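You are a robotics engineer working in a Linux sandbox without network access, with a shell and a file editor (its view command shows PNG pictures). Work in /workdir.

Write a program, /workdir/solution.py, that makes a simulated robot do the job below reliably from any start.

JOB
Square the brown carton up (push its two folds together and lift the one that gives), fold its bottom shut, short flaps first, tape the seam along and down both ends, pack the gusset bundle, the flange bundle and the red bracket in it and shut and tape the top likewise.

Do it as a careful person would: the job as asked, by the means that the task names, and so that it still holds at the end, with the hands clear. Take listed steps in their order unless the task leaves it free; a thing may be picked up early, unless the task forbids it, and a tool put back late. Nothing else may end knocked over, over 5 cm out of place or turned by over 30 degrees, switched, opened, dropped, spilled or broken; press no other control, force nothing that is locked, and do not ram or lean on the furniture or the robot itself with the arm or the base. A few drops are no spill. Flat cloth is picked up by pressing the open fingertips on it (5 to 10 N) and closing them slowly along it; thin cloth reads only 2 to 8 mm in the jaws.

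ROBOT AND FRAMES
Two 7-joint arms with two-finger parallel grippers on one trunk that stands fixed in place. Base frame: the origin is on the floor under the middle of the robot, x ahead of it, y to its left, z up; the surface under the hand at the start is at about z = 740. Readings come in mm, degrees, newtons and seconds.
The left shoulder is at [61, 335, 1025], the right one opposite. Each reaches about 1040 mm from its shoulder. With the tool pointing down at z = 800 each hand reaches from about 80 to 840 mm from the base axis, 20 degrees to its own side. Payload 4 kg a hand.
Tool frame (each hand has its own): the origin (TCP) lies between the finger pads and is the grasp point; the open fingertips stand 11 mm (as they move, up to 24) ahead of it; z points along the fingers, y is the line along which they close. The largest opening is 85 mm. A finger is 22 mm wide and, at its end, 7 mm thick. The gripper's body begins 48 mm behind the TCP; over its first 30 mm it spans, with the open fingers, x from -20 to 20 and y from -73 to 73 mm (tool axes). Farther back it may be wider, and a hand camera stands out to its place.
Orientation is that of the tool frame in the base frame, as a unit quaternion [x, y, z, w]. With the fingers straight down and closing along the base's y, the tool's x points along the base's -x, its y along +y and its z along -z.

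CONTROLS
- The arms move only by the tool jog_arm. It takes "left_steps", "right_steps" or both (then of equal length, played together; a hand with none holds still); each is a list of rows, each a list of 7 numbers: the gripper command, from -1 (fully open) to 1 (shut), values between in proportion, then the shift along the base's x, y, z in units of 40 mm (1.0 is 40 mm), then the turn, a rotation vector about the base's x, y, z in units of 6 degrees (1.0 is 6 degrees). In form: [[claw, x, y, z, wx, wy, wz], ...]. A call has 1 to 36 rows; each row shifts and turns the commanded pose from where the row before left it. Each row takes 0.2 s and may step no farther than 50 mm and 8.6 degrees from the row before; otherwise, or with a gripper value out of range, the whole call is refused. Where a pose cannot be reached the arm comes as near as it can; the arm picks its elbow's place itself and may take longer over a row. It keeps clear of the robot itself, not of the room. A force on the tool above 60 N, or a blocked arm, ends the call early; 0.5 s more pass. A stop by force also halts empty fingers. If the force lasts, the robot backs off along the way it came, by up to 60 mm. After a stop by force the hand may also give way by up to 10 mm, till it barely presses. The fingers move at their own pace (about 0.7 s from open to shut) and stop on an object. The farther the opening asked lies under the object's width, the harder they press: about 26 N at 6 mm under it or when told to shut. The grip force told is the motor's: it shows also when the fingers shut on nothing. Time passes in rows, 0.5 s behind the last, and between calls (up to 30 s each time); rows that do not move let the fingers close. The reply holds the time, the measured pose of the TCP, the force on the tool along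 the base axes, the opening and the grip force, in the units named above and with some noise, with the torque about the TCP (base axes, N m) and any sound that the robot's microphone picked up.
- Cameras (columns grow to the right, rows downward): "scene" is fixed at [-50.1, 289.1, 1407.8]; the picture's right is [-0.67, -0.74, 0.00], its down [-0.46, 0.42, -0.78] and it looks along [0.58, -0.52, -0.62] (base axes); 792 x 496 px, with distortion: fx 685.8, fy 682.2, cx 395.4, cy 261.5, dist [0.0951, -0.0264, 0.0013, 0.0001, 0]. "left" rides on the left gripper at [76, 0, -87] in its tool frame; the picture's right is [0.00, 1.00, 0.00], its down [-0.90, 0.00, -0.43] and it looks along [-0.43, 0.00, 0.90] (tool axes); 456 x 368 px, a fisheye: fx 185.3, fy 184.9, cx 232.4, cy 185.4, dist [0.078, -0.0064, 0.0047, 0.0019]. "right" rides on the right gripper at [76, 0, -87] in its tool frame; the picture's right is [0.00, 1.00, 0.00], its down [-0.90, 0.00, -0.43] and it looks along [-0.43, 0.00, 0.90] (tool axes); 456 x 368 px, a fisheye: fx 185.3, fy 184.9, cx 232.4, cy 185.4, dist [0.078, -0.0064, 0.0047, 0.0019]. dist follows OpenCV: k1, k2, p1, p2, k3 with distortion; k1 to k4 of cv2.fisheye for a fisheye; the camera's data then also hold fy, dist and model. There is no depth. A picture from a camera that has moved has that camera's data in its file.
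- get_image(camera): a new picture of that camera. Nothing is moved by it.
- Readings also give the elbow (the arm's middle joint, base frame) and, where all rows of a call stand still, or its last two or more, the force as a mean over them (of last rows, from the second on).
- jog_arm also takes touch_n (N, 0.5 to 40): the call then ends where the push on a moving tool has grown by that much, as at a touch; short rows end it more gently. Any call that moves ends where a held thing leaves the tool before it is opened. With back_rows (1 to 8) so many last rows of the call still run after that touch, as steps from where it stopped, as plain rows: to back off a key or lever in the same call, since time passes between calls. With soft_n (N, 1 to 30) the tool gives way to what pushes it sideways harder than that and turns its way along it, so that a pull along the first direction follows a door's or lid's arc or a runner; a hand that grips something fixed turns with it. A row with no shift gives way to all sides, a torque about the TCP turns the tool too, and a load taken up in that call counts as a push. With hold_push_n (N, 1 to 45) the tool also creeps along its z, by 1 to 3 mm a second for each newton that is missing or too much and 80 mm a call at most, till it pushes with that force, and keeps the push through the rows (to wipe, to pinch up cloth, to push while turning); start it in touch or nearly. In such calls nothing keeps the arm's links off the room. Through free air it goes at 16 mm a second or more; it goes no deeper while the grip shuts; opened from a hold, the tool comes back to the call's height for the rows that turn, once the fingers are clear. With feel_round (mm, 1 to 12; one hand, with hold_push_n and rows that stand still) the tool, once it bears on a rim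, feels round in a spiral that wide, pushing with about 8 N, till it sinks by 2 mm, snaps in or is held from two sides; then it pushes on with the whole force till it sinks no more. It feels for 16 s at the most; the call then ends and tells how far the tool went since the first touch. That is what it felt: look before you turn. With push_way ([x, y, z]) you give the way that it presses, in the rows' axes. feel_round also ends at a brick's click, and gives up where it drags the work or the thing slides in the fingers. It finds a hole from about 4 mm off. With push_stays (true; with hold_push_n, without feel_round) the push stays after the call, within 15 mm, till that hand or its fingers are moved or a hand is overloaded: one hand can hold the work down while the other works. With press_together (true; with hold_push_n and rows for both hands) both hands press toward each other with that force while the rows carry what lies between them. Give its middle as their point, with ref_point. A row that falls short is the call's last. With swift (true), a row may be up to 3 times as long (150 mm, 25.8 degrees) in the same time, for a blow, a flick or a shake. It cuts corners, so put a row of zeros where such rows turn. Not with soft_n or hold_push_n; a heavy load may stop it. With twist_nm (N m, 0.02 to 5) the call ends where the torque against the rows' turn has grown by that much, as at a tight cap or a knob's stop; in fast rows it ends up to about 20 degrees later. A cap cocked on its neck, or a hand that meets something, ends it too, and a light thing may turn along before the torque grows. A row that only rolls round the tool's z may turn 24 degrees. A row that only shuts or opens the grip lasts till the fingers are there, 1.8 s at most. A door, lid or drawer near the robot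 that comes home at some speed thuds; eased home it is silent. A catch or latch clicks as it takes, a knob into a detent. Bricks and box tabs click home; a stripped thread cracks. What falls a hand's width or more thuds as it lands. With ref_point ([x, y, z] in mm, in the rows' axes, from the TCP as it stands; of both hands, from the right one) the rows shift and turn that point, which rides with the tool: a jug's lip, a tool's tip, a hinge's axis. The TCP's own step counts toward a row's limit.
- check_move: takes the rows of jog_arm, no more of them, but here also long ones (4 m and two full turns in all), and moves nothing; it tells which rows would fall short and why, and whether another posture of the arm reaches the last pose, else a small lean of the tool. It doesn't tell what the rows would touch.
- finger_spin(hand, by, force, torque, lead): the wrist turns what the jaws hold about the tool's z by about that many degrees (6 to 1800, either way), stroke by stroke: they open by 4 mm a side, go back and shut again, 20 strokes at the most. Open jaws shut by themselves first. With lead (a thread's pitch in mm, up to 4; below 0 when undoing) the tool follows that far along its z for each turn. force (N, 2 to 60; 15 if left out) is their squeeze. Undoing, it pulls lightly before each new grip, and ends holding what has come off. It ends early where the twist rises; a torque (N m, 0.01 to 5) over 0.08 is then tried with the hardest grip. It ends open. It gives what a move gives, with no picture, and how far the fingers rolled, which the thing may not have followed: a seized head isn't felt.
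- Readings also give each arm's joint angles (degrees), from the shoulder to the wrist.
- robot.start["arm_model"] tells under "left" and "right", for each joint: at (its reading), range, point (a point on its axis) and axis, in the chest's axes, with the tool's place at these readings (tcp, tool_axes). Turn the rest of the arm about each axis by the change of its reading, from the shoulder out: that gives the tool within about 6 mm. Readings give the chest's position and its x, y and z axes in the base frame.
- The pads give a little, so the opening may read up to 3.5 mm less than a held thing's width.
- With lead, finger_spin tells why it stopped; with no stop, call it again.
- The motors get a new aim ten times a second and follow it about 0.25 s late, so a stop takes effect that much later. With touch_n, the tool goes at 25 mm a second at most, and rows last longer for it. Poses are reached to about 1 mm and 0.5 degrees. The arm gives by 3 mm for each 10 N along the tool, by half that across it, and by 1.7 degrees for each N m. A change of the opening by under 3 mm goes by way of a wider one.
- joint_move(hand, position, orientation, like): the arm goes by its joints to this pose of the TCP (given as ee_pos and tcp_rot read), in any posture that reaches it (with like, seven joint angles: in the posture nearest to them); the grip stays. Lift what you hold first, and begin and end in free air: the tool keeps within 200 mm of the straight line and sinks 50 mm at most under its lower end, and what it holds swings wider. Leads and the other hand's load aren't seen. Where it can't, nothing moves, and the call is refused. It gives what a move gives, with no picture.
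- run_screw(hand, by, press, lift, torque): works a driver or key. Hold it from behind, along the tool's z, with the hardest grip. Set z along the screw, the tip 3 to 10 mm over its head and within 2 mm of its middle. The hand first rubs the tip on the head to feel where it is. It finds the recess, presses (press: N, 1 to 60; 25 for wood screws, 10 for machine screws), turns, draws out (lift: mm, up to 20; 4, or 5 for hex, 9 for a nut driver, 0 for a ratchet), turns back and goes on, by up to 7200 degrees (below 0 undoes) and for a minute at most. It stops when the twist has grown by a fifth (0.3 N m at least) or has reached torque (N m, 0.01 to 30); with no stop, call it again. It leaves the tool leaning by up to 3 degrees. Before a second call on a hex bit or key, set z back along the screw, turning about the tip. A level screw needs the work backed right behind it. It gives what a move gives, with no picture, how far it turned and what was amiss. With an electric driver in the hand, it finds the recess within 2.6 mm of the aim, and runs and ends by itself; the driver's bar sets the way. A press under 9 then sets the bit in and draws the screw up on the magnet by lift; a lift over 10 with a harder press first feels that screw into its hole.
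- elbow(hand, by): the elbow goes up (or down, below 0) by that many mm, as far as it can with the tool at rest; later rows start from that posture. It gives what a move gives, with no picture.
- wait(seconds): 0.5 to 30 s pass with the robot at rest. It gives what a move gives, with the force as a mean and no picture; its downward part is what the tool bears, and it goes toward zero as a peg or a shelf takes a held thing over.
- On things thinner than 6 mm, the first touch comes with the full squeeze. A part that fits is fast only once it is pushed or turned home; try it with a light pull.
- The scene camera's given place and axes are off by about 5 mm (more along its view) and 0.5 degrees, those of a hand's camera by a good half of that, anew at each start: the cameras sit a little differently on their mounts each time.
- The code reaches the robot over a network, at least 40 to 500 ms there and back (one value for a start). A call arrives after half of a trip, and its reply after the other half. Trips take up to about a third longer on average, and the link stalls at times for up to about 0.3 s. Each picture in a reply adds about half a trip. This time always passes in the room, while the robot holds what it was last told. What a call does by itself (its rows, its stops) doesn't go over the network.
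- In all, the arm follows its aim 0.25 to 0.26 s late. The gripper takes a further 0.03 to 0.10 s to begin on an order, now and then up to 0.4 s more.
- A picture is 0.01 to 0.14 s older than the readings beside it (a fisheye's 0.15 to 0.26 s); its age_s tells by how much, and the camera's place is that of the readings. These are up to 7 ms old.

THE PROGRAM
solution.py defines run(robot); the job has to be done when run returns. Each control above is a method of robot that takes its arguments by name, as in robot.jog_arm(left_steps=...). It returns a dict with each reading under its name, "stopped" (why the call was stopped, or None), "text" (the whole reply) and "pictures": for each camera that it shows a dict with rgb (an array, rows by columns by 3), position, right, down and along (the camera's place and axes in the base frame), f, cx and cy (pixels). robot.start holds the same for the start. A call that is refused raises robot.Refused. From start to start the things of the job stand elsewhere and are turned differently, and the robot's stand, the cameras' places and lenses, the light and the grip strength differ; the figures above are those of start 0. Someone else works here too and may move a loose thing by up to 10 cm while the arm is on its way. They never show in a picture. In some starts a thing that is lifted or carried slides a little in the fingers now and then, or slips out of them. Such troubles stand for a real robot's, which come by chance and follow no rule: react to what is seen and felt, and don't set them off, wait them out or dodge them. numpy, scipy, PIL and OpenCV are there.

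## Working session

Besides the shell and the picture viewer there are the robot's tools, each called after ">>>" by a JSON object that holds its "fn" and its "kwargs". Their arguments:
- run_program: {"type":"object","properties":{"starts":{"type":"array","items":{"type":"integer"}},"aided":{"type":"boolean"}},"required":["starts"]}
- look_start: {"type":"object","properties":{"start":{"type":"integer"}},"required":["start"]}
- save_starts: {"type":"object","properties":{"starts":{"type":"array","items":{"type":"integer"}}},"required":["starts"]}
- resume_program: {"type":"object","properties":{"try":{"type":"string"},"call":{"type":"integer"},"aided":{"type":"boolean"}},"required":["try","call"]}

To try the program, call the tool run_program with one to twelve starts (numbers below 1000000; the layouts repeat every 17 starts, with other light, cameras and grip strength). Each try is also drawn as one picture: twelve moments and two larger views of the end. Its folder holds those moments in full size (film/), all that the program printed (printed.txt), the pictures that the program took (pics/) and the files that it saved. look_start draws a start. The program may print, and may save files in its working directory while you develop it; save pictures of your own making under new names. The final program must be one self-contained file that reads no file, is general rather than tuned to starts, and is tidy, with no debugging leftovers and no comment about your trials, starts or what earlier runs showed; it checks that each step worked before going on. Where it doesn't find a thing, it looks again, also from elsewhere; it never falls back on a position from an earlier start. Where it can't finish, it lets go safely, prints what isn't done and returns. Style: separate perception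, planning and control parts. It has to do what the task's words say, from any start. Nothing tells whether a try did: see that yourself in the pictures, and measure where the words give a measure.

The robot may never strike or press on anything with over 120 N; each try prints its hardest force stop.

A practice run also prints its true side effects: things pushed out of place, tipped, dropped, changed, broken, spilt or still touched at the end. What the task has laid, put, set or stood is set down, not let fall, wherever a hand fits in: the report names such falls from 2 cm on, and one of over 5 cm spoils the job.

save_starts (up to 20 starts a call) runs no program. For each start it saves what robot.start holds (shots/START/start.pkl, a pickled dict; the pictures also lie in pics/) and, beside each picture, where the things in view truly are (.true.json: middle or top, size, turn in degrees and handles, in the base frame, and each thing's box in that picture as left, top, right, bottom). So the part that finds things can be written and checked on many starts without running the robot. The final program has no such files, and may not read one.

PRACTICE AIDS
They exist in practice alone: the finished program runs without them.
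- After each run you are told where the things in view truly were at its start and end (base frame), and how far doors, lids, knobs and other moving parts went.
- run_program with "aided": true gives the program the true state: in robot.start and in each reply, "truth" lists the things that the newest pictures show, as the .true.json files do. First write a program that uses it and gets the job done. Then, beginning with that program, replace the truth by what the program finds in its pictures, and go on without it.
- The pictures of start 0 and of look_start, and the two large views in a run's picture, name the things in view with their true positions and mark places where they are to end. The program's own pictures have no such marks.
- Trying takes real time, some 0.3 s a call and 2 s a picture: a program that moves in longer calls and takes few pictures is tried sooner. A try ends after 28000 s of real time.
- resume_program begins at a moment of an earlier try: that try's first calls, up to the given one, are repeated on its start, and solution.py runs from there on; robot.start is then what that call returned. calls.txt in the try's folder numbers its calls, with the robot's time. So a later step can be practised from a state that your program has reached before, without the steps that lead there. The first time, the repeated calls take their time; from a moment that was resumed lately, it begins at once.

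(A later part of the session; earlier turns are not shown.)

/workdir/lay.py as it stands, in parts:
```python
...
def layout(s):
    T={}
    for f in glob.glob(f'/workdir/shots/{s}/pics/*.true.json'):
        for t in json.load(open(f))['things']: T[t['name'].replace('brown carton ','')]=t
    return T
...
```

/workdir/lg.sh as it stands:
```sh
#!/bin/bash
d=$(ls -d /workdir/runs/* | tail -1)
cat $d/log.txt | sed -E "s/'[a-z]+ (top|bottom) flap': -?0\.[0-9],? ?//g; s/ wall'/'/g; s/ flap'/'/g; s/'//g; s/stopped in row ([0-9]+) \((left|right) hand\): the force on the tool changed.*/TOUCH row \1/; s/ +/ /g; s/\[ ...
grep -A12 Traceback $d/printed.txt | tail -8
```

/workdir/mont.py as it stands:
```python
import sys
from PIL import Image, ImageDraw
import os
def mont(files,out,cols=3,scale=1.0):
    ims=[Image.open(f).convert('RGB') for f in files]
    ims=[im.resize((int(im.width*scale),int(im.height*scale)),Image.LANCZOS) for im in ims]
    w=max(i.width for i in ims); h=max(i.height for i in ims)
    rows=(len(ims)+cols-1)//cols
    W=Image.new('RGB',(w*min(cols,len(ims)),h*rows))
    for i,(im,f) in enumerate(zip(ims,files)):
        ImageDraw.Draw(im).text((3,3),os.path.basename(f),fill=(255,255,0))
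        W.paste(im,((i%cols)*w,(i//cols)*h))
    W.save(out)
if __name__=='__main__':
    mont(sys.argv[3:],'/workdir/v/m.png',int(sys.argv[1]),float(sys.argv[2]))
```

```bash
cd /workdir; ./lg.sh 240 | tail -52; d=$(ls -d runs/* | tail -1); python3 mont.py 4 0.7 $(ls $d/pics/*.png | tail -7)
```

```text
[456.5 -142.5 864. ] [-0. -1. 0.]
[89] t=212.2 | l p=[401.1 150.4 1098.7] e=[1.1 0.4 -1.3] er=0.3 F=[-0.1 0.3 0.4] M=[0.01, -0.03, -0.03] op=0.0 gf=28.6 | r p=[480.4 -449. 1098.7] e=[0.4 1. -1.3] er=0.2 F=[0.1 -0.2 0.1] M=[0.01, 0.04, 0.01] op=0.2 gf=26.2 
[91] jmove t=218.6 right e=[-0.1 0. -0.2] like=[-79.1 9.3 -40.7 114.9 -2.3 51.9 53.3] q=[-75.9 8.7 -37. 115.1 -3.3 51.8 54.5] 
[92] t=220.4 | r p=[341.5 -529.5 829.2] e=[0.6 0.6 -1.8] er=0.1 F=[-0.2 -0.7 0.7] M=[-0.01, 0.01, -0.02] op=49.4 gf=0.1 
[94] t=222.6 | r p=[341.8 -529.6 770.5] e=[0.9 0.5 -0.5] er=0.1 F=[0.3 -0.4 0. ] M=[0.01, 0.0, -0.02] op=49.4 gf=0.1 
[95] grip t=224.4 | r p=[341.9 -529.7 770.6] e=[1. 0.4 -0.4] er=0.1 F=[0.1 -0.6 0.8] M=[0.02, -0.01, -0.01] op=22.2 gf=3.6 
[97] pivot t=226.2 | r p=[349.8 -528.2 816.3] e=[-0.3 -0.2 -0.8] er=0.2 F=[-0.1 0.1 -1.9] M=[-0.16, 0.05, -0.02] op=22.2 gf=4.6 
10 [457.0, -485.0, 792.0]
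[98] pivot t=227.8 | r p=[366.5 -523.6 860.4] e=[-0.5 0.5 -0.4] er=0.3 F=[-0.6 -0.2 -1.6] M=[-0.11, -0.03, 0.03] op=22.2 gf=4.7 
19 [471.0, -482.0, 815.0]
[99] pivot t=229.4 | r p=[390.4 -518. 901.7] e=[-0.6 0.6 0.9] er=0.2 F=[-1.4 -1.1 -1.3] M=[-0.16, 0.01, -0.02] op=22.2 gf=4.1 
29 [489.0, -479.0, 835.0]
[100] pivot t=231.0 | r p=[422.3 -511.1 937.4] e=[0.9 0.5 1.4] er=0.2 F=[0.2 -1. -1.4] M=[-0.06, -0.01, 0.04] op=22.2 gf=4.3 
38 [511.0, -474.0, 852.0]
[101] pivot t=232.6 | r p=[456.4 -504.1 965.4] e=[-0.9 -0.8 0.2] er=0.2 F=[0.7 -0.3 -1.8] M=[-0.13, 0.06, 0.01] op=22.4 gf=5.4 
47 [534.0, -469.0, 866.0]
[102] tight t=234.5 | r p=[456.3 -503.9 965.6] e=[-1. -0.6 0.4] er=0.3 F=[-0.5 -0.6 -0.8] M=[-0.08, -0.05, 0.04] op=21.9 gf=32.3 
{name: red tape gun, centre: [535.0, -469.0, 866.0], size: [307.0, 125.0, 58.0], yaw: 12.0, tilt: 47, foot_top_z: [733.0, 999.0], handles: [[476.0, -500.0, 934.0]]} [-86.9 21. -59. 117.9 -6.7 29.3 51.6]
[104] t=235.8 | r p=[458.1 -503.2 1015.7] e=[0.8 0.1 0.5] er=0.7 F=[0.5 -1. -4. ] M=[-0.14, 0.4, 0.03] op=21.9 gf=31.8 
[105] t=238.6 | r p=[479. -445.5 1207.5] e=[-1.9 -10.7 -29.8] er=6.2 F=[0.2 -0.9 -4.3] M=[-0.22, 0.07, 0.0] op=21.9 gf=32.3 
{name: red tape gun, centre: [489.0, -398.0, 1085.0], size: [307.0, 125.0, 58.0], yaw: 61.0, tilt: 83, foot_top_z: [919.0, 1251.0], handles: [[477.0, -437.0, 1171.0]]} [-39.2 29.4 -38.4 44.1 5.4 117.2 7.1]
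[107] t=242.9 | r p=[453.4 -108.4 1225.6] e=[-6.6 -13.6 -27.7] er=6.7 F=[0.2 -7.1 3.9] M=[-1.74, 0.31, 0.0] op=23.4 gf=34.4 
[7.7 27.8 -39.4 41.9 10.5 114.9 -38.4]
[108] t=245.0 | r p=[455.3 -50.5 1223.5] e=[-9.3 -100.8 -28. ] er=7.1 F=[-1.2 -3.9 1.5] M=[-0.91, 0.1, -0.09] op=28.4 gf=32.6 RESYNC 
[25.7 31.5 -17.4 31.7 3.4 118.9 -38.3]
[109] t=246.5 | r p=[456.6 -29.1 1208.2] e=[-9.3 -123.6 96.3] er=13.3 F=[-0.2 -2. -1. ] M=[-0.85, 0.05, -0.06] op=33.6 gf=31.0 RESYNC 
[32.9 33.6 -4.9 29.9 -1.9 119.3 -37.6]
{name: red tape gun, centre: [454.0, -39.0, 1081.0], size: [307.0, 125.0, 58.0], yaw: -82.0, tilt: 89, foot_top_z: [917.0, 1245.0], handles: [[451.0, -35.0, 1176.0]]}
[111] jmove t=256.8 left e=[0.2 -0.3 0.2] like=[116.2 9.3 57. 114.4 20.9 12.8 -34.6] q=[114.7 9. 55.3 114.3 21.8 12.9 -35.3] 
[112] t=258.6 | l p=[449.3 -188.1 1046.3] e=[0.7 2.8 0.4] er=0.0 F=[0.5 -0.3 0.8] M=[0.0, -0.01, 0.0] op=60.6 gf=0.1 
[114] hold 50 t=261.0 | l p=[448.4 -191.9 986.8] e=[-0.2 -1. 0.9] er=0.5 F=[0. -2.8 1. ] M=[0.18, 0.0, 0.04] op=60.6 gf=0.1 
 {rightt: 95.3, back t: 74.6, frontt: 52.9, left t: 95.6, left l: 92.4} [([357.0, 5.0, 886.0], -98.0, 89)]
[115] hold -12 t=263.4 | l p=[447.5 -194. 927.8] e=[-1.1 -3.1 3.9] er=0.6 F=[-0.4 -4.9 3.8] M=[0.4, -0.04, 0.02] op=60.6 gf=0.0 
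 {rightt: 95.3, back t: 68.6, frontt: 52.9, left t: 95.5} [([351.0, 39.0, 882.0], -102.0, 90)]
 {rightt: 95.3, back t: 68.6, frontt: 52.9, left t: 95.5} [([351.0, 39.0, 882.0], -102.0, 90)]
```

View /workdir/v/m.png

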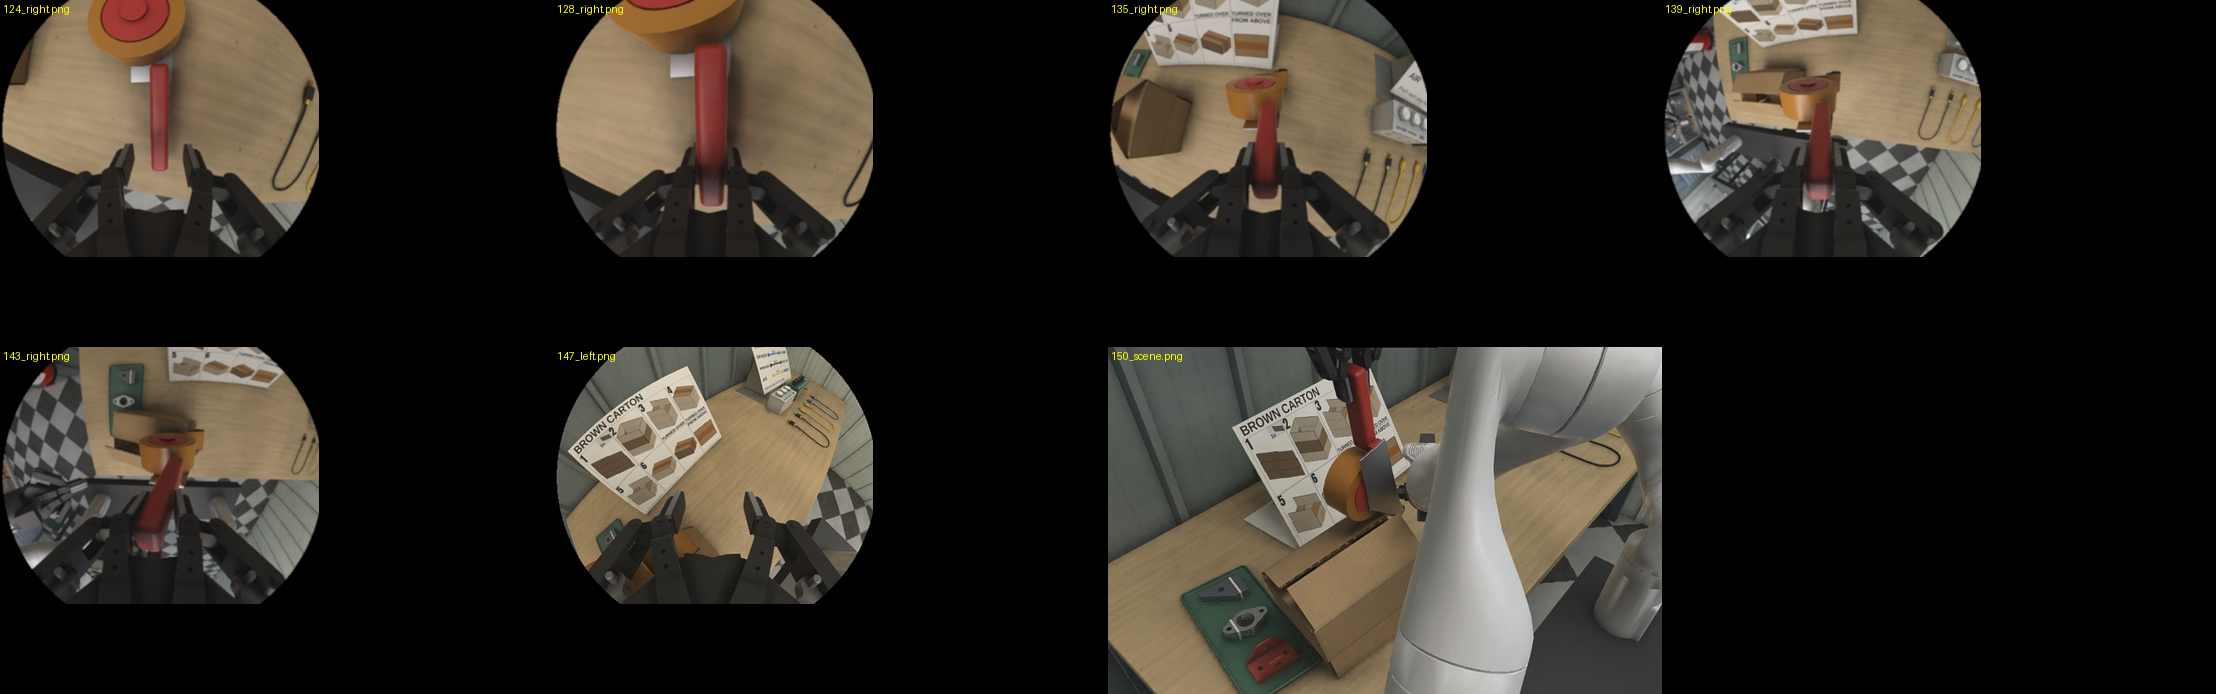

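```bash
cd /workdir && ls && cat dev.py && cat st.py
```

```text
__pycache__
cam.py
dev.py
kin.py
lay.py
lg.sh
lgs.sh
mont.py
pics
runs
shots
solution.py
st.py
start0
v
import numpy as np, json, os, sys
from scipy.spatial.transform import Rotation as Rot
np.set_printoptions(precision=1,suppress=True,linewidth=200)
X,Y,Z=np.eye(3)
LOG=None
def log(*a):
    global LOG
    if LOG is None: LOG=open('log.txt','a')
    print(*a,file=LOG,flush=True)
def unit(v):
    v=np.asarray(v,float); return v/np.linalg.norm(v)
def frame(z,x):
    z=unit(z); x=np.asarray(x,float); x=unit(x-z*(x@z)); return np.column_stack([x,np.cross(z,x),z])
def rot(axis,deg): return Rot.from_rotvec(unit(axis)*np.radians(deg)).as_matrix()
def heading(deg): return np.array([np.cos(np.radians(deg)),np.sin(np.radians(deg)),0])
def opening(mm): return float(np.clip(1-2*mm/85,-1,1))
class Ctl:
    def __init__(s,robot):
        s.r=robot; s.last=robot.start; s.n=0; s.mem={}
        s.grip={h:(1.0 if s.last[h+'_gripper_force']>5 else opening(s.last[h+'_opening'])) for h in ('left','right')}
        s.cmd={h:s.pose(h) for h in ('left','right')}; s.T={}; s.note(s.last)
    def note(s,r):
        for t in r.get('truth',[]): s.T[t['name'].replace('brown carton ','')]=t
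    def pose(s,h):
        return np.array(s.last[h+'_ee_pos']),Rot.from_quat(s.last[h+'_tcp_rot']).as_matrix()
    def force(s,h): return np.array(s.last[h+'_force'])
    def rows(s,paths,speed,turn):
        hs=list(paths); out={h:[] for h in hs}; cur={h:(*s.cmd[h],s.grip[h]) for h in hs}
        for k in range(len(paths[hs[0]])):
            seg={}; n=1
            for h in hs:
                w=paths[h][k]; p0,R0,g0=cur[h]
                p=p0 if w[0] is None else np.asarray(w[0],float); R=R0 if len(w)<2 or w[1] is None else w[1]; g=w[2] if len(w)>2 else g0
                d=p-p0; rv=np.degrees(Rot.from_matrix(R@R0.T).as_rotvec()); seg[h]=(d,rv,g); cur[h]=(p,R,g)
                n=int(max(n,np.ceil(np.linalg.norm(d)/(speed*.2)-1e-6),np.ceil(np.linalg.norm(rv)/(turn*.2)-1e-6)))
            for h in hs:
                d,rv,g=seg[h]; out[h]+=[[float(v) for v in (g,*(d/n/40),*(rv/n/6))]]*n
        return out,cur
    def go(s,left=None,right=None,speed=200,turn=40,tag='',hold=0,**kw):
        paths={h:(p if isinstance(p,list) else [p]) for h,p in (('left',left),('right',right)) if p is not None}
        out,cur=s.rows(paths,speed,turn)
        for h in out: out[h]+= [[cur[h][2],0,0,0,0,0,0]]*hold
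        n=len(next(iter(out.values())))
        for i in range(0,n,36):
            s.last=s.r.jog_arm(**{h+'_steps':out[h][i:i+36] for h in out},**kw); s.n+=1; s.note(s.last)
            if s.last['stopped']: break
        for h in out:
            s.grip[h]=cur[h][2]; s.cmd[h]=cur[h][:2]
        msg=f"[{s.n}] {tag} t={s.last['t']}"
        for h in out:
            p,R=s.pose(h); e=p-cur[h][0]; er=np.degrees(Rot.from_matrix(R@cur[h][1].T).magnitude())
            msg+=f" | {h[0]} p={p} e={e} er={er:.1f} F={s.force(h)} M={s.last[h+'_torque']} op={s.last[h+'_opening']} gf={s.last[h+'_gripper_force']}"
            if s.last['stopped'] or 'hold_push_n' in kw or 'soft_n' in kw or np.linalg.norm(e)>35 or er>8: s.cmd[h]=(p,R); msg+=' RESYNC'
        head=s.last['text'].split('t: ')[0].strip().replace('\n',' / ')
        extra=[l for l in s.last['text'].split('\n') if 'sound' in l or 'heard' in l]
        log(msg, s.last['stopped'] or '', head, *extra); s.save()
        return s.last
    def wait(s,t=0.5):
        s.last=s.r.wait(seconds=t); s.n+=1; s.note(s.last)
        log(f"[{s.n}] wait F l={s.force('left')} r={s.force('right')} M l={s.last['left_torque']} r={s.last['right_torque']} p l={s.pose('left')[0]} r={s.pose('right')[0]}")
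    def pic(s,cam):
        r=s.r.get_image(camera=cam); s.n+=1; s.note(r); s.fresh=[t['name'] for t in r.get('truth',[])]; return r['pictures'][cam]
    def save(s):
        import pickle
        os.makedirs('st',exist_ok=True); pickle.dump((s.cmd,s.grip,s.T,s.n,s.mem),open(f'st/{s.n}.pkl','wb'))
    def restore(s,run,n):
        import pickle,glob
        d=glob.glob(f'/workdir/runs/{run:03d}_*')[0]
        k=max(int(f[:-4]) for f in os.listdir(d+'/st') if int(f[:-4])<=n)
        s.cmd,s.grip,s.T,_,s.mem=pickle.load(open(f'{d}/st/{k}.pkl','rb')); s.n=n; s.note(s.last)
    def joints(s,h): return np.array(s.last[h+'_joint angles'])
    def angles(s):
        log('   ',{k:t['now'] for k,t in s.T.items() if 'now' in t and t['name'] in s.fresh}, {k:v for k,v in s.T.get('brown carton',{}).items() if k in('centre','yaw','tilt')})
def cam_pose(cam,at,up):
    al=unit(np.array(at,float)-cam); dn=-np.array(up,float); dn=unit(dn-al*(dn@al)); rt=np.cross(dn,al)
    C=np.column_stack([rt,dn,al]); Ct=np.column_stack([[0,1,0],unit([-.903,0,-.43]),unit([-.43,0,.903])])
    R=C@Ct.T; return np.array(cam)-R@np.array([76,0,-87.]),R

from kin import Arm
def posture(arm,h,p,R,seed=None):
    """natural joint posture: elbow up and slightly out"""
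    side=1 if h=='left' else -1
    w=p-R[:,2]*309.5; sh=arm.pt[1]; az=np.degrees(np.arctan2(w[1]-sh[1],w[0]-sh[0]))
    best=None
    for j7 in (-120,0,120):
      for j5 in (-100,0,100):
        q0=[-side*az,30,0,80,j5,70,j7]
        q,e=arm.ik(p,R,q0)
        if e>2e-3: continue
        _,_,P,_=arm.fk(q)
        m=np.minimum(q-arm.rng[:,0],arm.rng[:,1]-q)
        cost=np.sum(np.maximum(0,35-m)**2)/100+(1450-P[3,2])/50+abs(q[4])/60+(5 if q[5]<0 else 0)
        if best is None or cost<best[0]: best=(cost,q)
    return None if best is None else best[1]
def jmove(c,h,p,R,like=None,tag=''):
    p=np.asarray(p,float)
    if like is None: like=posture(c.arm[h],h,p,R)
    kw={} if like is None else dict(like=[float(v) for v in like])
    c.last=c.r.joint_move(hand=h,position=[float(v) for v in p],orientation=[float(v) for v in Rot.from_matrix(R).as_quat()],**kw); c.n+=1; c.note(c.last)
    c.cmd[h]=(p,R); log(f"[{c.n}] jmove {tag} t={c.last['t']} {h} e={c.pose(h)[0]-p} like={like} q={c.joints(h)}",c.last['stopped'] or ''); c.save()
def setup(robot):
    import pickle
    c=Ctl(robot); st=robot.start if 'arm_model' in robot.start else pickle.load(open('/workdir/shots/0/start.pkl','rb'))
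    c.arm={h:Arm(st,h) for h in ('left','right')}
    c.fresh=[t['name'] for t in robot.start.get('truth',[])]
    return c
def state(c):
    t={x['name'].replace('brown carton ',''):x for x in c.last.get('truth',[])}
    log('    ',{k:x['now'] for k,x in t.items() if 'now' in x},{k:v for k,v in t.get('brown carton',{}).items() if k in('centre','yaw','tilt')})

def tcp(pt,R,local): return np.asarray(pt,float)-R@np.array(local,float)
ROLLER=np.array([141.5,-50.5,0])
def gun_grasp(beta=45,x=-55,z=4):
    b=np.radians(beta); R=frame([np.sin(b),0,-np.cos(b)],[np.cos(b),0,np.sin(b)]); return np.array([x,-17.5,z]),R
def gun_pose(P,alpha,s,G):
    a=np.radians(alpha); Xg=-(np.cos(a)*s+np.sin(a)*Z); Zg=np.cross(Z,s); Rg=np.column_stack([Xg,np.cross(Zg,Xg),Zg])
    return np.asarray(P,float)+Rg@(G[0]-ROLLER),Rg@G[1]
from dev import *
def square(c):
    b=c.T['inside']; cx=heading(b['yaw']); cy=np.cross(Z,cx); o=np.array(b['top'],float)+42*cy; o[2]=740
    W=lambda x,y,z:o+cx*x+cy*y+Z*z
    g=opening(30); RL=frame(-Z,-cx); RR=frame(-Z,cx); Lc=[-11,0,23]; Rc=[-11,0,14]
    jmove(c,'left',tcp(W(-125,0,150),RL,Lc),RL)
    jmove(c,'right',tcp(W(275,0,150),RR,Rc),RR)
    c.go(left=(tcp(W(-120,0,25),RL,Lc),RL,g),right=(tcp(W(270,0,35),RR,Rc),RR,g),hold=3)
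    c.go(left=(tcp(W(-118,0,1.5),RL,Lc),),right=(tcp(W(268,0,10.5),RR,Rc),),speed=50,hold=2)
    def L(pre,lean): R=rot(cy,-lean)@RL; return (tcp(W(-110+pre,0,1.5+22*np.sin(np.radians(lean))),R,Lc),R)
    def Rr(a,pre,lean,dz=0):
        t=np.radians(a); R=rot(cy,-lean)@RR; p=W(110+150*np.cos(t),0,5+150*np.sin(t)+dz); d=unit(p-W(-110,0,5))
        return (tcp(p-d*pre,R,Rc),R)
    c.go(left=L(18,0),right=Rr(2,13,0),speed=25,hold=2,tag='press'); state(c)
    c.go(left=[L(18,0),L(12,0),L(8,0)],right=[Rr(6,13,0),Rr(10,9,0),Rr(20,5,0)],speed=40,hold=2,tag='lift'); state(c)
    for a,ll,rl in [(30,5,5),(45,10,15),(60,15,25),(75,20,30),(90,30,35),(100,35,40),(115,40,45),(130,50,50)]:
        c.go(left=L(3,ll),right=Rr(a,0,rl),speed=60,hold=2,tag=f'a={a}'); state(c)
    p,R=c.cmd['right']
    c.go(right=(p+(Z+cx*.3)*48,),speed=30,hold=2); state(c)
    c.go(right=(p+Z*100,),left=(c.cmd['left'][0]+Z*100-cx*30,)); c.pic('scene'); state(c)
def side_hand(h,o,cx,roll,tilt,half):
    """hand pressing an end wall; roll 0: camera down, 90: camera toward the robot, -90: away; tilt>0: back of the hand away from the camera side"""
    s=1 if h=='right' else -1
    up=rot(-cx,roll)@Z; t=np.radians(tilt)
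    R=frame(-s*cx*np.cos(t)-up*np.sin(t),-up)
    e=11*np.sign(tilt)
    return tcp(o+s*cx*half+up*e,R,[-e,0,21]),R
def both(o,cx,roll,tilt,half,g=55): return {h:(*side_hand(h,np.array(o,float),cx,roll,tilt,half),opening(g)) for h in('left','right')}
def parts(c,*keys):
    for k,v in c.T.items():
        if any(q in k for q in keys) and 'pivot' in v: log(k,v['centre'],v['pivot'],v['axis'],v['now'])
def standing(c):
    l,r=[np.array(c.T[k+' wall']['centre']) for k in('left','right')]
    cx=r-l; cx[2]=0; return (l+r)/2,unit(cx)
def lean_hand(h,cx,lean):
    s=1 if h=='right' else -1; t=np.radians(lean)
    return frame(-s*cx*np.sin(t)-Z*np.cos(t),s*cx)
def short_pose(h,o,cx,a,r=55,lean=25,out=0):
    s=1 if h=='right' else -1; t=np.radians(a); R=lean_hand(h,cx,lean)
    n=s*cx*np.cos(t)+Z*np.sin(t)
    p=o+s*cx*112+Z*44+r*(-s*cx*np.sin(t)+Z*np.cos(t))+n*(2+out)
    return tcp(p,R,[-11 if n@R[:,0]>0 else 11,0,24]),R,1
def long_pose(h,o,cx,a,r=58,lean=45,out=0,along=0):
    cy=np.cross(Z,cx); s=1 if h=='right' else -1; t=np.radians(a); R=lean_hand(h,cx,lean)
    n=s*cy*np.cos(t)+Z*np.sin(t)
    p=o+s*cy*77+Z*48+r*(-s*cy*np.sin(t)+Z*np.cos(t))+n*(2+out)+s*cx*along
    return tcp(p,R,[11,-7*np.sign(s*cy@R[:,1]),24]),R,1
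H=('left','right')
def flaps(c,end='bottom'):
    log('    ',{x['name'][13:18]+x['name'][-9:-8]:x['now'] for x in c.last.get('truth',[]) if 'now' in x and (end in x['name'] or 'left wall' in x['name'])},[(x['centre'],x['yaw'],x['tilt']) for x in c.last.get('truth',[]) if x['name']=='brown carton'])
def gun_at(o,Rg,G): return o+Rg@G[0],Rg@G[1]
def take_gun(c,x=-116,beta=80,light=21):
    g=c.T['red tape gun']; o=np.array(g['centre'],float); Rg=rot(Z,g['yaw'])
    p,R=gun_at(o,Rg,gun_grasp(10,x,2))
    jmove(c,'right',p+Z*200,R)
    c.go(right=(p+Z*60,R,opening(50)),hold=2); c.pic('right')
    c.go(right=(p,R),speed=60,hold=2)
    c.go(right=(p,R,opening(light)),hold=4,tag='grip'); c.pic('right')
    tip=np.array([152,-50,-29.]); T=o+Rg@tip
    for k in range(1,6):
        a=k*10; Ra=Rg@rot(Y,a)
        c.go(right=gun_at(T-Ra@tip,Ra,gun_grasp(10+(beta-10)*k/5,x,2)),speed=80,turn=25,hold=2,tag='pivot'); log(c.T['red tape gun']['tilt'],c.T['red tape gun']['centre'])
    p,R=c.cmd['right']
    c.go(right=(p,R,1),hold=4,tag='tight'); c.pic('right'); log(c.T['red tape gun'],c.joints('right'))
def hold_pose(o,cx,along,across,dz,g,az=45,lean=50):
    cy=np.cross(Z,cx); d=cx*np.cos(np.radians(az))+cy*np.sin(np.radians(az)); t=np.radians(lean)
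    R=frame(d*np.sin(t)-Z*np.cos(t),Z)
    return tcp(o+cx*along+cy*across+Z*(50+dz),R,[-11,0,21 if g>30 else 24]),R,opening(g)
```

```bash
cd /workdir && cat kin.py lay.py cam.py lg.sh lgs.sh mont.py solution.py; ls runs
```

```text
import numpy as np
from scipy.spatial.transform import Rotation as Rot
def rodr(a,t):
    K=np.array([[0,-a[2],a[1]],[a[2],0,-a[0]],[-a[1],a[0],0]]); return np.eye(3)+np.sin(t)*K+(1-np.cos(t))*K@K
class Arm:
    def __init__(s,start,h):
        m=start['arm_model'][h]; C=np.array(start['chest axes']).T; o=np.array(start['chest position'])
        s.at=np.array(m['at']); s.rng=np.array(m['range']); s.pt=np.array(m['point'])@C.T+o
        ax=np.array(m['axis'])@C.T; s.ax=ax/np.linalg.norm(ax,axis=1,keepdims=True)
        s.tcp=C@np.array(m['tcp'])+o; s.R=C@np.array(m['tool_axes']).T
    def fk(s,q):
        R=np.eye(3); t=np.zeros(3); P=[];A=[]
        for i in range(7):
            P.append(R@s.pt[i]+t); A.append(R@s.ax[i])
            Ri=rodr(s.ax[i],np.radians(q[i]-s.at[i])); t=R@(s.pt[i]-Ri@s.pt[i])+t; R=R@Ri
        return R@s.tcp+t,R@s.R,np.array(P),np.array(A)
    def ik(s,p,R,q,it=60,null=None):
        q=np.array(q,float)
        for _ in range(it):
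            pp,RR,P,A=s.fk(q)
            e=np.r_[(p-pp)/300,Rot.from_matrix(R@RR.T).as_rotvec()]
            if np.linalg.norm(e)<1e-4: break
            J=np.vstack([np.cross(A,pp-P).T/300,A.T])
            dq=J.T@np.linalg.solve(J@J.T+1e-3*np.eye(6),e)
            dq*=min(1,0.3/np.abs(dq).max())
            q=np.clip(q+np.degrees(dq),s.rng[:,0],s.rng[:,1])
        return q,np.linalg.norm(e)
import sys,pickle,json,glob; sys.path.insert(0,'/workdir')
from dev import *
def layout(s):
    T={}
    for f in glob.glob(f'/workdir/shots/{s}/pics/*.true.json'):
        for t in json.load(open(f))['things']: T[t['name'].replace('brown carton ','')]=t
    return T
def arms(s=0):
    st=pickle.load(open(f'/workdir/shots/{s}/start.pkl','rb')); return {h:Arm(st,h) for h in ('left','right')}
import numpy as np, json, cv2
from PIL import Image
def load(path):
    d=json.load(open(path.replace('.png','.json')))
    d={k:(np.array(v,float) if isinstance(v,list) else v) for k,v in d.items()}
    d['rgb']=np.array(Image.open(path).convert('RGB')); return d
def project(pic,P):
    P=np.asarray(P,float); q=P-pic['position']
    x,y,z=q@pic['right'],q@pic['down'],q@pic['along']
    k=pic['dist']
    if pic['model']=='fisheye':
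        r=np.hypot(x,y)+1e-9; th=np.arctan2(r,z); t2=th*th
        td=th*(1+t2*(k[0]+t2*(k[1]+t2*(k[2]+t2*k[3]))))
        a,b=x/r*td,y/r*td
    else:
        z=np.maximum(z,1); a,b=x/z,y/z; r2=a*a+b*b
        s=1+r2*(k[0]+r2*(k[1]+r2*k[4]))
        a,b=a*s+2*k[2]*a*b+k[3]*(r2+2*a*a), b*s+k[2]*(r2+2*b*b)+2*k[3]*a*b
    return np.stack([pic['f']*a+pic['cx'],pic['fy']*b+pic['cy']],-1)
def ray(pic,uv):
    uv=np.asarray(uv,float); a=(uv[...,0]-pic['cx'])/pic['f']; b=(uv[...,1]-pic['cy'])/pic['fy']; k=pic['dist']
    if pic['model']=='fisheye':
        td=np.hypot(a,b)+1e-9; th=td.copy()
        for _ in range(12):
            t2=th*th; th=td/(1+t2*(k[0]+t2*(k[1]+t2*(k[2]+t2*k[3]))))
        x,y,z=a/td*np.sin(th),b/td*np.sin(th),np.cos(th)
    else:
        x,y=a.copy(),b.copy()
        for _ in range(12):
            r2=x*x+y*y; s=1+r2*(k[0]+r2*(k[1]+r2*k[4]))
            x,y=(a-2*k[2]*x*y-k[3]*(r2+2*x*x))/s,(b-k[2]*(r2+2*y*y)-2*k[3]*x*y)/s
        z=np.ones_like(x)
    d=x[...,None]*pic['right']+y[...,None]*pic['down']+z[...,None]*pic['along']
    return d/np.linalg.norm(d,axis=-1,keepdims=True)
def ortho(pic,o,ex,ey,xr,yr,res=1.0):
    xs=np.arange(xr[0],xr[1],res); ys=np.arange(yr[0],yr[1],res)
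    P=np.asarray(o,float)+xs[None,:,None]*np.asarray(ex,float)+ys[:,None,None]*np.asarray(ey,float)
    uv=project(pic,P).astype(np.float32)
    return cv2.remap(pic['rgb'],uv[...,0],uv[...,1],cv2.INTER_CUBIC)
def grid(img,xr,yr,res,step=20):
    img=img.copy(); ov=img.copy()
    for x in range(int(np.ceil(xr[0]/step))*step,int(xr[1]),step):
        c=int(round((x-xr[0])/res)); cv2.line(ov,(c,0),(c,img.shape[0]),(0,255,255),1)
    for y in range(int(np.ceil(yr[0]/step))*step,int(yr[1]),step):
        c=int(round((y-yr[0])/res)); cv2.line(ov,(0,c),(img.shape[1],c),(0,255,255),1)
    img=cv2.addWeighted(img,.75,ov,.25,0)
    for x in range(int(np.ceil(xr[0]/step))*step,int(xr[1]),step):
        cv2.putText(img,str(x),(int((x-xr[0])/res)+1,10),0,.35,(255,255,0),1)
    for y in range(int(np.ceil(yr[0]/step))*step,int(yr[1]),step):
        cv2.putText(img,str(y),(1,int((y-yr[0])/res)-1),0,.35,(255,255,0),1)
    return img
#!/bin/bash
d=$(ls -d /workdir/runs/* | tail -1)
cat $d/log.txt | sed -E "s/'[a-z]+ (top|bottom) flap': -?0\.[0-9],? ?//g; s/ wall'/'/g; s/ flap'/'/g; s/'//g; s/stopped in row ([0-9]+) \((left|right) hand\): the force on the tool changed.*/TOUCH row \1/; s/ +/ /g; s/\[ /[/g" | cut -c1-${1:-260}
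grep -A12 Traceback $d/printed.txt | tail -8
#!/bin/bash
d=$(ls -d /workdir/runs/* | tail -1)
cat $d/log.txt | sed -E "s/'[a-z]+ (top|bottom) flap': -?0\.[0-9],? ?//g; s/ wall'/'/g; s/ flap'/'/g; s/'//g; s/stopped in row ([0-9]+) \((left|right) hand\): the force on the tool changed.*/TOUCH row \1/; s/ +/ /g; s/\[ /[/g" | sed -E "s/ M=\[[^]]*\] op=[0-9.]* gf=[0-9.]*//g; s/ er=0\.[0-9]//g" | cut -c1-${1:-260}
grep -A12 Traceback $d/printed.txt | tail -8
import sys
from PIL import Image, ImageDraw
import os
def mont(files,out,cols=3,scale=1.0):
    ims=[Image.open(f).convert('RGB') for f in files]
    ims=[im.resize((int(im.width*scale),int(im.height*scale)),Image.LANCZOS) for im in ims]
    w=max(i.width for i in ims); h=max(i.height for i in ims)
    rows=(len(ims)+cols-1)//cols
    W=Image.new('RGB',(w*min(cols,len(ims)),h*rows))
    for i,(im,f) in enumerate(zip(ims,files)):
        ImageDraw.Draw(im).text((3,3),os.path.basename(f),fill=(255,255,0))
        W.paste(im,((i%cols)*w,(i//cols)*h))
    W.save(out)
if __name__=='__main__':
    mont(sys.argv[3:],'/workdir/v/m.png',int(sys.argv[1]),float(sys.argv[2]))
import sys; sys.path.insert(0,'/workdir')
from st import *
def run(robot):
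    c=setup(robot); c.restore(21,88)
    o,cx=standing(c); log(o,cx)
    c.go(left=(np.array([400,150,1100.]),),right=(np.array([480,-450,1100.]),),hold=2); c.pic('scene')
    G=gun_grasp(80,-116,2)
    take_gun(c)
    c.go(right=(c.cmd['right'][0]+Z*50,),speed=100)
    c.go(right=gun_pose(np.array([480,-400,980.]),75,cx,G),speed=120,turn=25,hold=3); c.pic('right'); log(c.T['red tape gun'],c.joints('right'))
    c.go(right=gun_pose(o-cx*60+Z*130,80,cx,G),speed=120,turn=25,hold=3); log(c.joints('right'))
    c.go(right=gun_pose(o-cx*160+Z*130,90,cx,G),speed=120,turn=25,hold=3); log(c.joints('right'))
    c.go(right=gun_pose(o-cx*160+Z*0,100,cx,G),speed=120,turn=25,hold=3); log(c.joints('right'))
    c.pic('right'); log(c.T['red tape gun'])
    p,R,g=hold_pose(o,cx,55,0,110,60)
    jmove(c,'left',p+Z*40-X*100+Y*50,R)
    c.go(left=(p,R,g),hold=2); c.pic('left')
    for dz in (50,-12):
        c.go(left=hold_pose(o,cx,55,0,dz,60),speed=60,hold=3,tag=f'hold {dz}'); flaps(c)
    c.pic('scene'); flaps(c)
002_start10
003_start14
004_start14
005_start9
006_start9
007_start9
008_start2
009_start2
010_start2
011_start2
012_start2
013_start2
014_start2
015_start10
016_start10
017_start10
018_start10
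019_start10
020_start10
021_start10
022_start10
023_start10
024_start10
```

```bash
cd /workdir && python3 -c "
from lay import *
T=layout(10)
for k,v in T.items():
    print(k,{a:b for a,b in v.items() if a not in('name','box')})
" | cut -c1-330; ls runs/024_start10 runs/024_start10/pics; cat runs/024_start10/printed.txt | tail -20; ls v
```

```text
brown carton {'centre': [458.0, -94.0, 742.0], 'size': [220.0, 96.0, 4.0], 'yaw': -76.0, 'tilt': 0, 'foot_top_z': [740.0, 743.0]}
gusset bundle {'centre': [661.0, 126.0, 754.0], 'size': [80.0, 50.0, 18.0], 'yaw': 86.0, 'tilt': 0, 'foot_top_z': [745.0, 763.0]}
inside {'top': [417.0, -104.0, 818.0], 'size': [208.0, 138.0], 'yaw': -76.0}
flange bundle {'centre': [567.0, 133.0, 757.0], 'size': [86.0, 48.0, 24.0], 'yaw': 86.0, 'tilt': 0, 'foot_top_z': [745.0, 769.0]}
red bracket {'centre': [472.0, 140.0, 763.0], 'size': [80.0, 48.0, 36.0], 'yaw': 86.0, 'tilt': 0, 'foot_top_z': [745.0, 781.0]}
back wall {'centre': [494.0, -240.0, 751.0], 'moves': 'turns', 'axis': [-0.97, -0.24, 0.0], 'pivot': [520.0, -347.0, 749.0], 'now': 178.0, 'shut_open': [90.0, 0.0]}
back bottom flap {'centre': [410.0, -260.0, 751.0], 'handles': [[389.0, -302.0, 751.0]], 'moves': 'turns', 'axis': [0.24, -0.97, 0.0], 'pivot': [447.0, -251.0, 751.0], 'now': 0.0, 'shut_open': [90.0, 0.0]}
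green goods tray {'centre': [567.0, 133.0, 745.0], 'size': [140.0, 300.0, 11.0], 'yaw': 86.0, 'tilt': 0, 'foot_top_z': [740.0, 751.0]}
back top flap {'centre': [577.0, -219.0, 751.0], 'handles': [[606.0, -212.0, 751.0]], 'moves': 'turns', 'axis': [-0.24, 0.97, 0.0], 'pivot': [540.0, -228.0, 751.0], 'now': 0.0, 'shut_open': [90.0, 0.0]}
front bottom flap {'centre': [374.0, -115.0, 742.0], 'handles': [[337.0, -87.0, 742.0]], 'moves': 'turns', 'axis': [-0.24, 0.97, 0.0], 'pivot': [411.0, -106.0, 742.0], 'now': 0.0, 'shut_open': [90.0, 0.0]}
carton leaflet {'centre': [754.0, -243.0, 873.0], 'size': [420.0, 193.0, 265.0], 'yaw': -85.0, 'tilt': 0, 'foot_top_z': [740.0, 1005.0]}
left wall {'centre': [449.0, -60.0, 748.0], 'moves': 'turns', 'axis': [-0.97, -0.24, 0.0], 'pivot': [467.0, -133.0, 749.0], 'now': 2.0, 'shut_open': [90.0, 0.0]}
front top flap {'centre': [542.0, -74.0, 742.0], 'handles': [[571.0, -67.0, 742.0]], 'moves': 'turns', 'axis': [0.24, -0.97, 0.0], 'pivot': [505.0, -83.0, 742.0], 'now': 0.0, 'shut_open': [90.0, 0.0]}
left bottom flap {'centre': [369.0, -80.0, 748.0], 'handles': [[346.0, -110.0, 749.0]], 'moves': 'turns', 'axis': [0.24, -0.97, 0.03], 'pivot': [407.0, -71.0, 748.0], 'now': 0.0, 'shut_open': [90.0, 0.0]}
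red tape gun {'centre': [450.0, -487.0, 769.0], 'size': [307.0, 125.0, 58.0], 'yaw': 13.0, 'tilt': 0, 'foot_top_z': [740.0, 798.0], 'handles': [[363.0, -525.0, 769.0]]}
left top flap {'centre': [530.0, -40.0, 748.0], 'handles': [[558.0, -33.0, 748.0]], 'moves': 'turns', 'axis': [-0.24, 0.97, -0.03], 'pivot': [492.0, -50.0, 748.0], 'now': 0.0, 'shut_open': [90.0, 0.0]}
runs/024_start10:
calls.txt
film
film.png
log.txt
pics
printed.txt
solution.py
st

runs/024_start10/pics:
119_scene.json
119_scene.png
121_scene.json
121_scene.png
124_right.json
124_right.png
128_right.json
128_right.png
135_right.json
135_right.png
139_right.json
139_right.png
143_right.json
143_right.png
147_left.json
147_left.png
150_scene.json
150_scene.png
l.png
m.png
m0.png
m1.png
m2.png
```

View /workdir/start0/pics/000_scene.png

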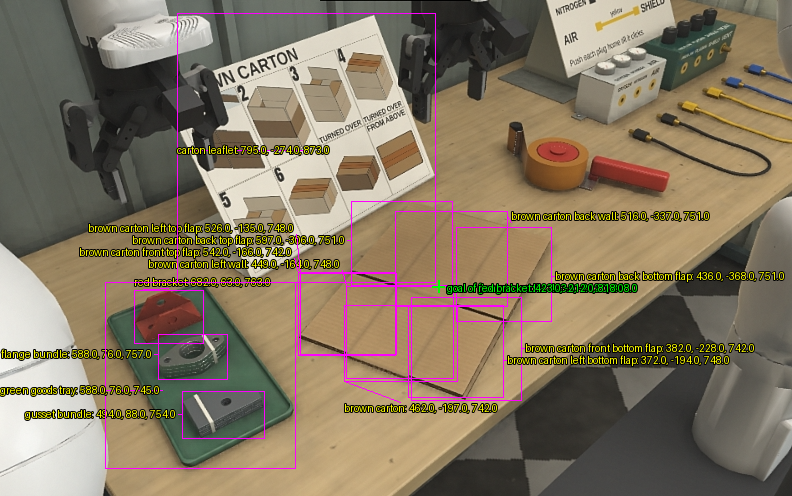

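```bash
cd /workdir && python3 mont.py 3 1.0 runs/024_start10/pics/{124,128,135,139,143}_right.png runs/024_start10/pics/147_left.png; ls runs/00[5-9]*/pics runs/01[0-4]*/pics | head -120
```

```text
runs/005_start9/pics:
000_left.json
000_left.png
000_right.json
000_right.png
000_scene.json
000_scene.png
007_left.json
007_left.png
008_right.json
008_right.png
009_scene.json
009_scene.png
020_scene.json
020_scene.png
022_scene.json
022_scene.png
024_scene.json
024_scene.png
026_scene.json
026_scene.png
028_scene.json
028_scene.png
030_scene.json
030_scene.png
032_scene.json
032_scene.png
034_scene.json
034_scene.png

runs/006_start9/pics:
000_left.json
000_left.png
000_right.json
000_right.png
000_scene.json
000_scene.png
010_scene.json
010_scene.png
015_scene.json
015_scene.png
018_scene.json
018_scene.png
023_scene.json
023_scene.png
030_scene.json
030_scene.png
035_scene.json
035_scene.png
040_scene.json
040_scene.png

runs/007_start9/pics:
043_scene.json
043_scene.png

runs/008_start2/pics:
000_left.json
000_left.png
000_right.json
000_right.png
000_scene.json
000_scene.png
004_right.json
004_right.png
009_right.json
009_right.png
011_right.json
011_right.png
015_right.json
015_right.png
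019_right.json
019_right.png
022_left.json
022_left.png
023_scene.json
023_scene.png

runs/009_start2/pics:
024_scene.json
024_scene.png
030_left.json
030_left.png
031_right.json
031_right.png
036_left.json
036_left.png
037_right.json
037_right.png
040_left.json
040_left.png
041_right.json
041_right.png
048_left.json
048_left.png
049_right.json
049_right.png
055_left.json
055_left.png
056_right.json
056_right.png
058_left.json
058_left.png
059_right.json
059_right.png
062_left.json
062_left.png
063_right.json
063_right.png
065_left.json
065_left.png
066_right.json
066_right.png
068_left.json
068_left.png
069_right.json
069_right.png
071_left.json
071_left.png
072_right.json
```

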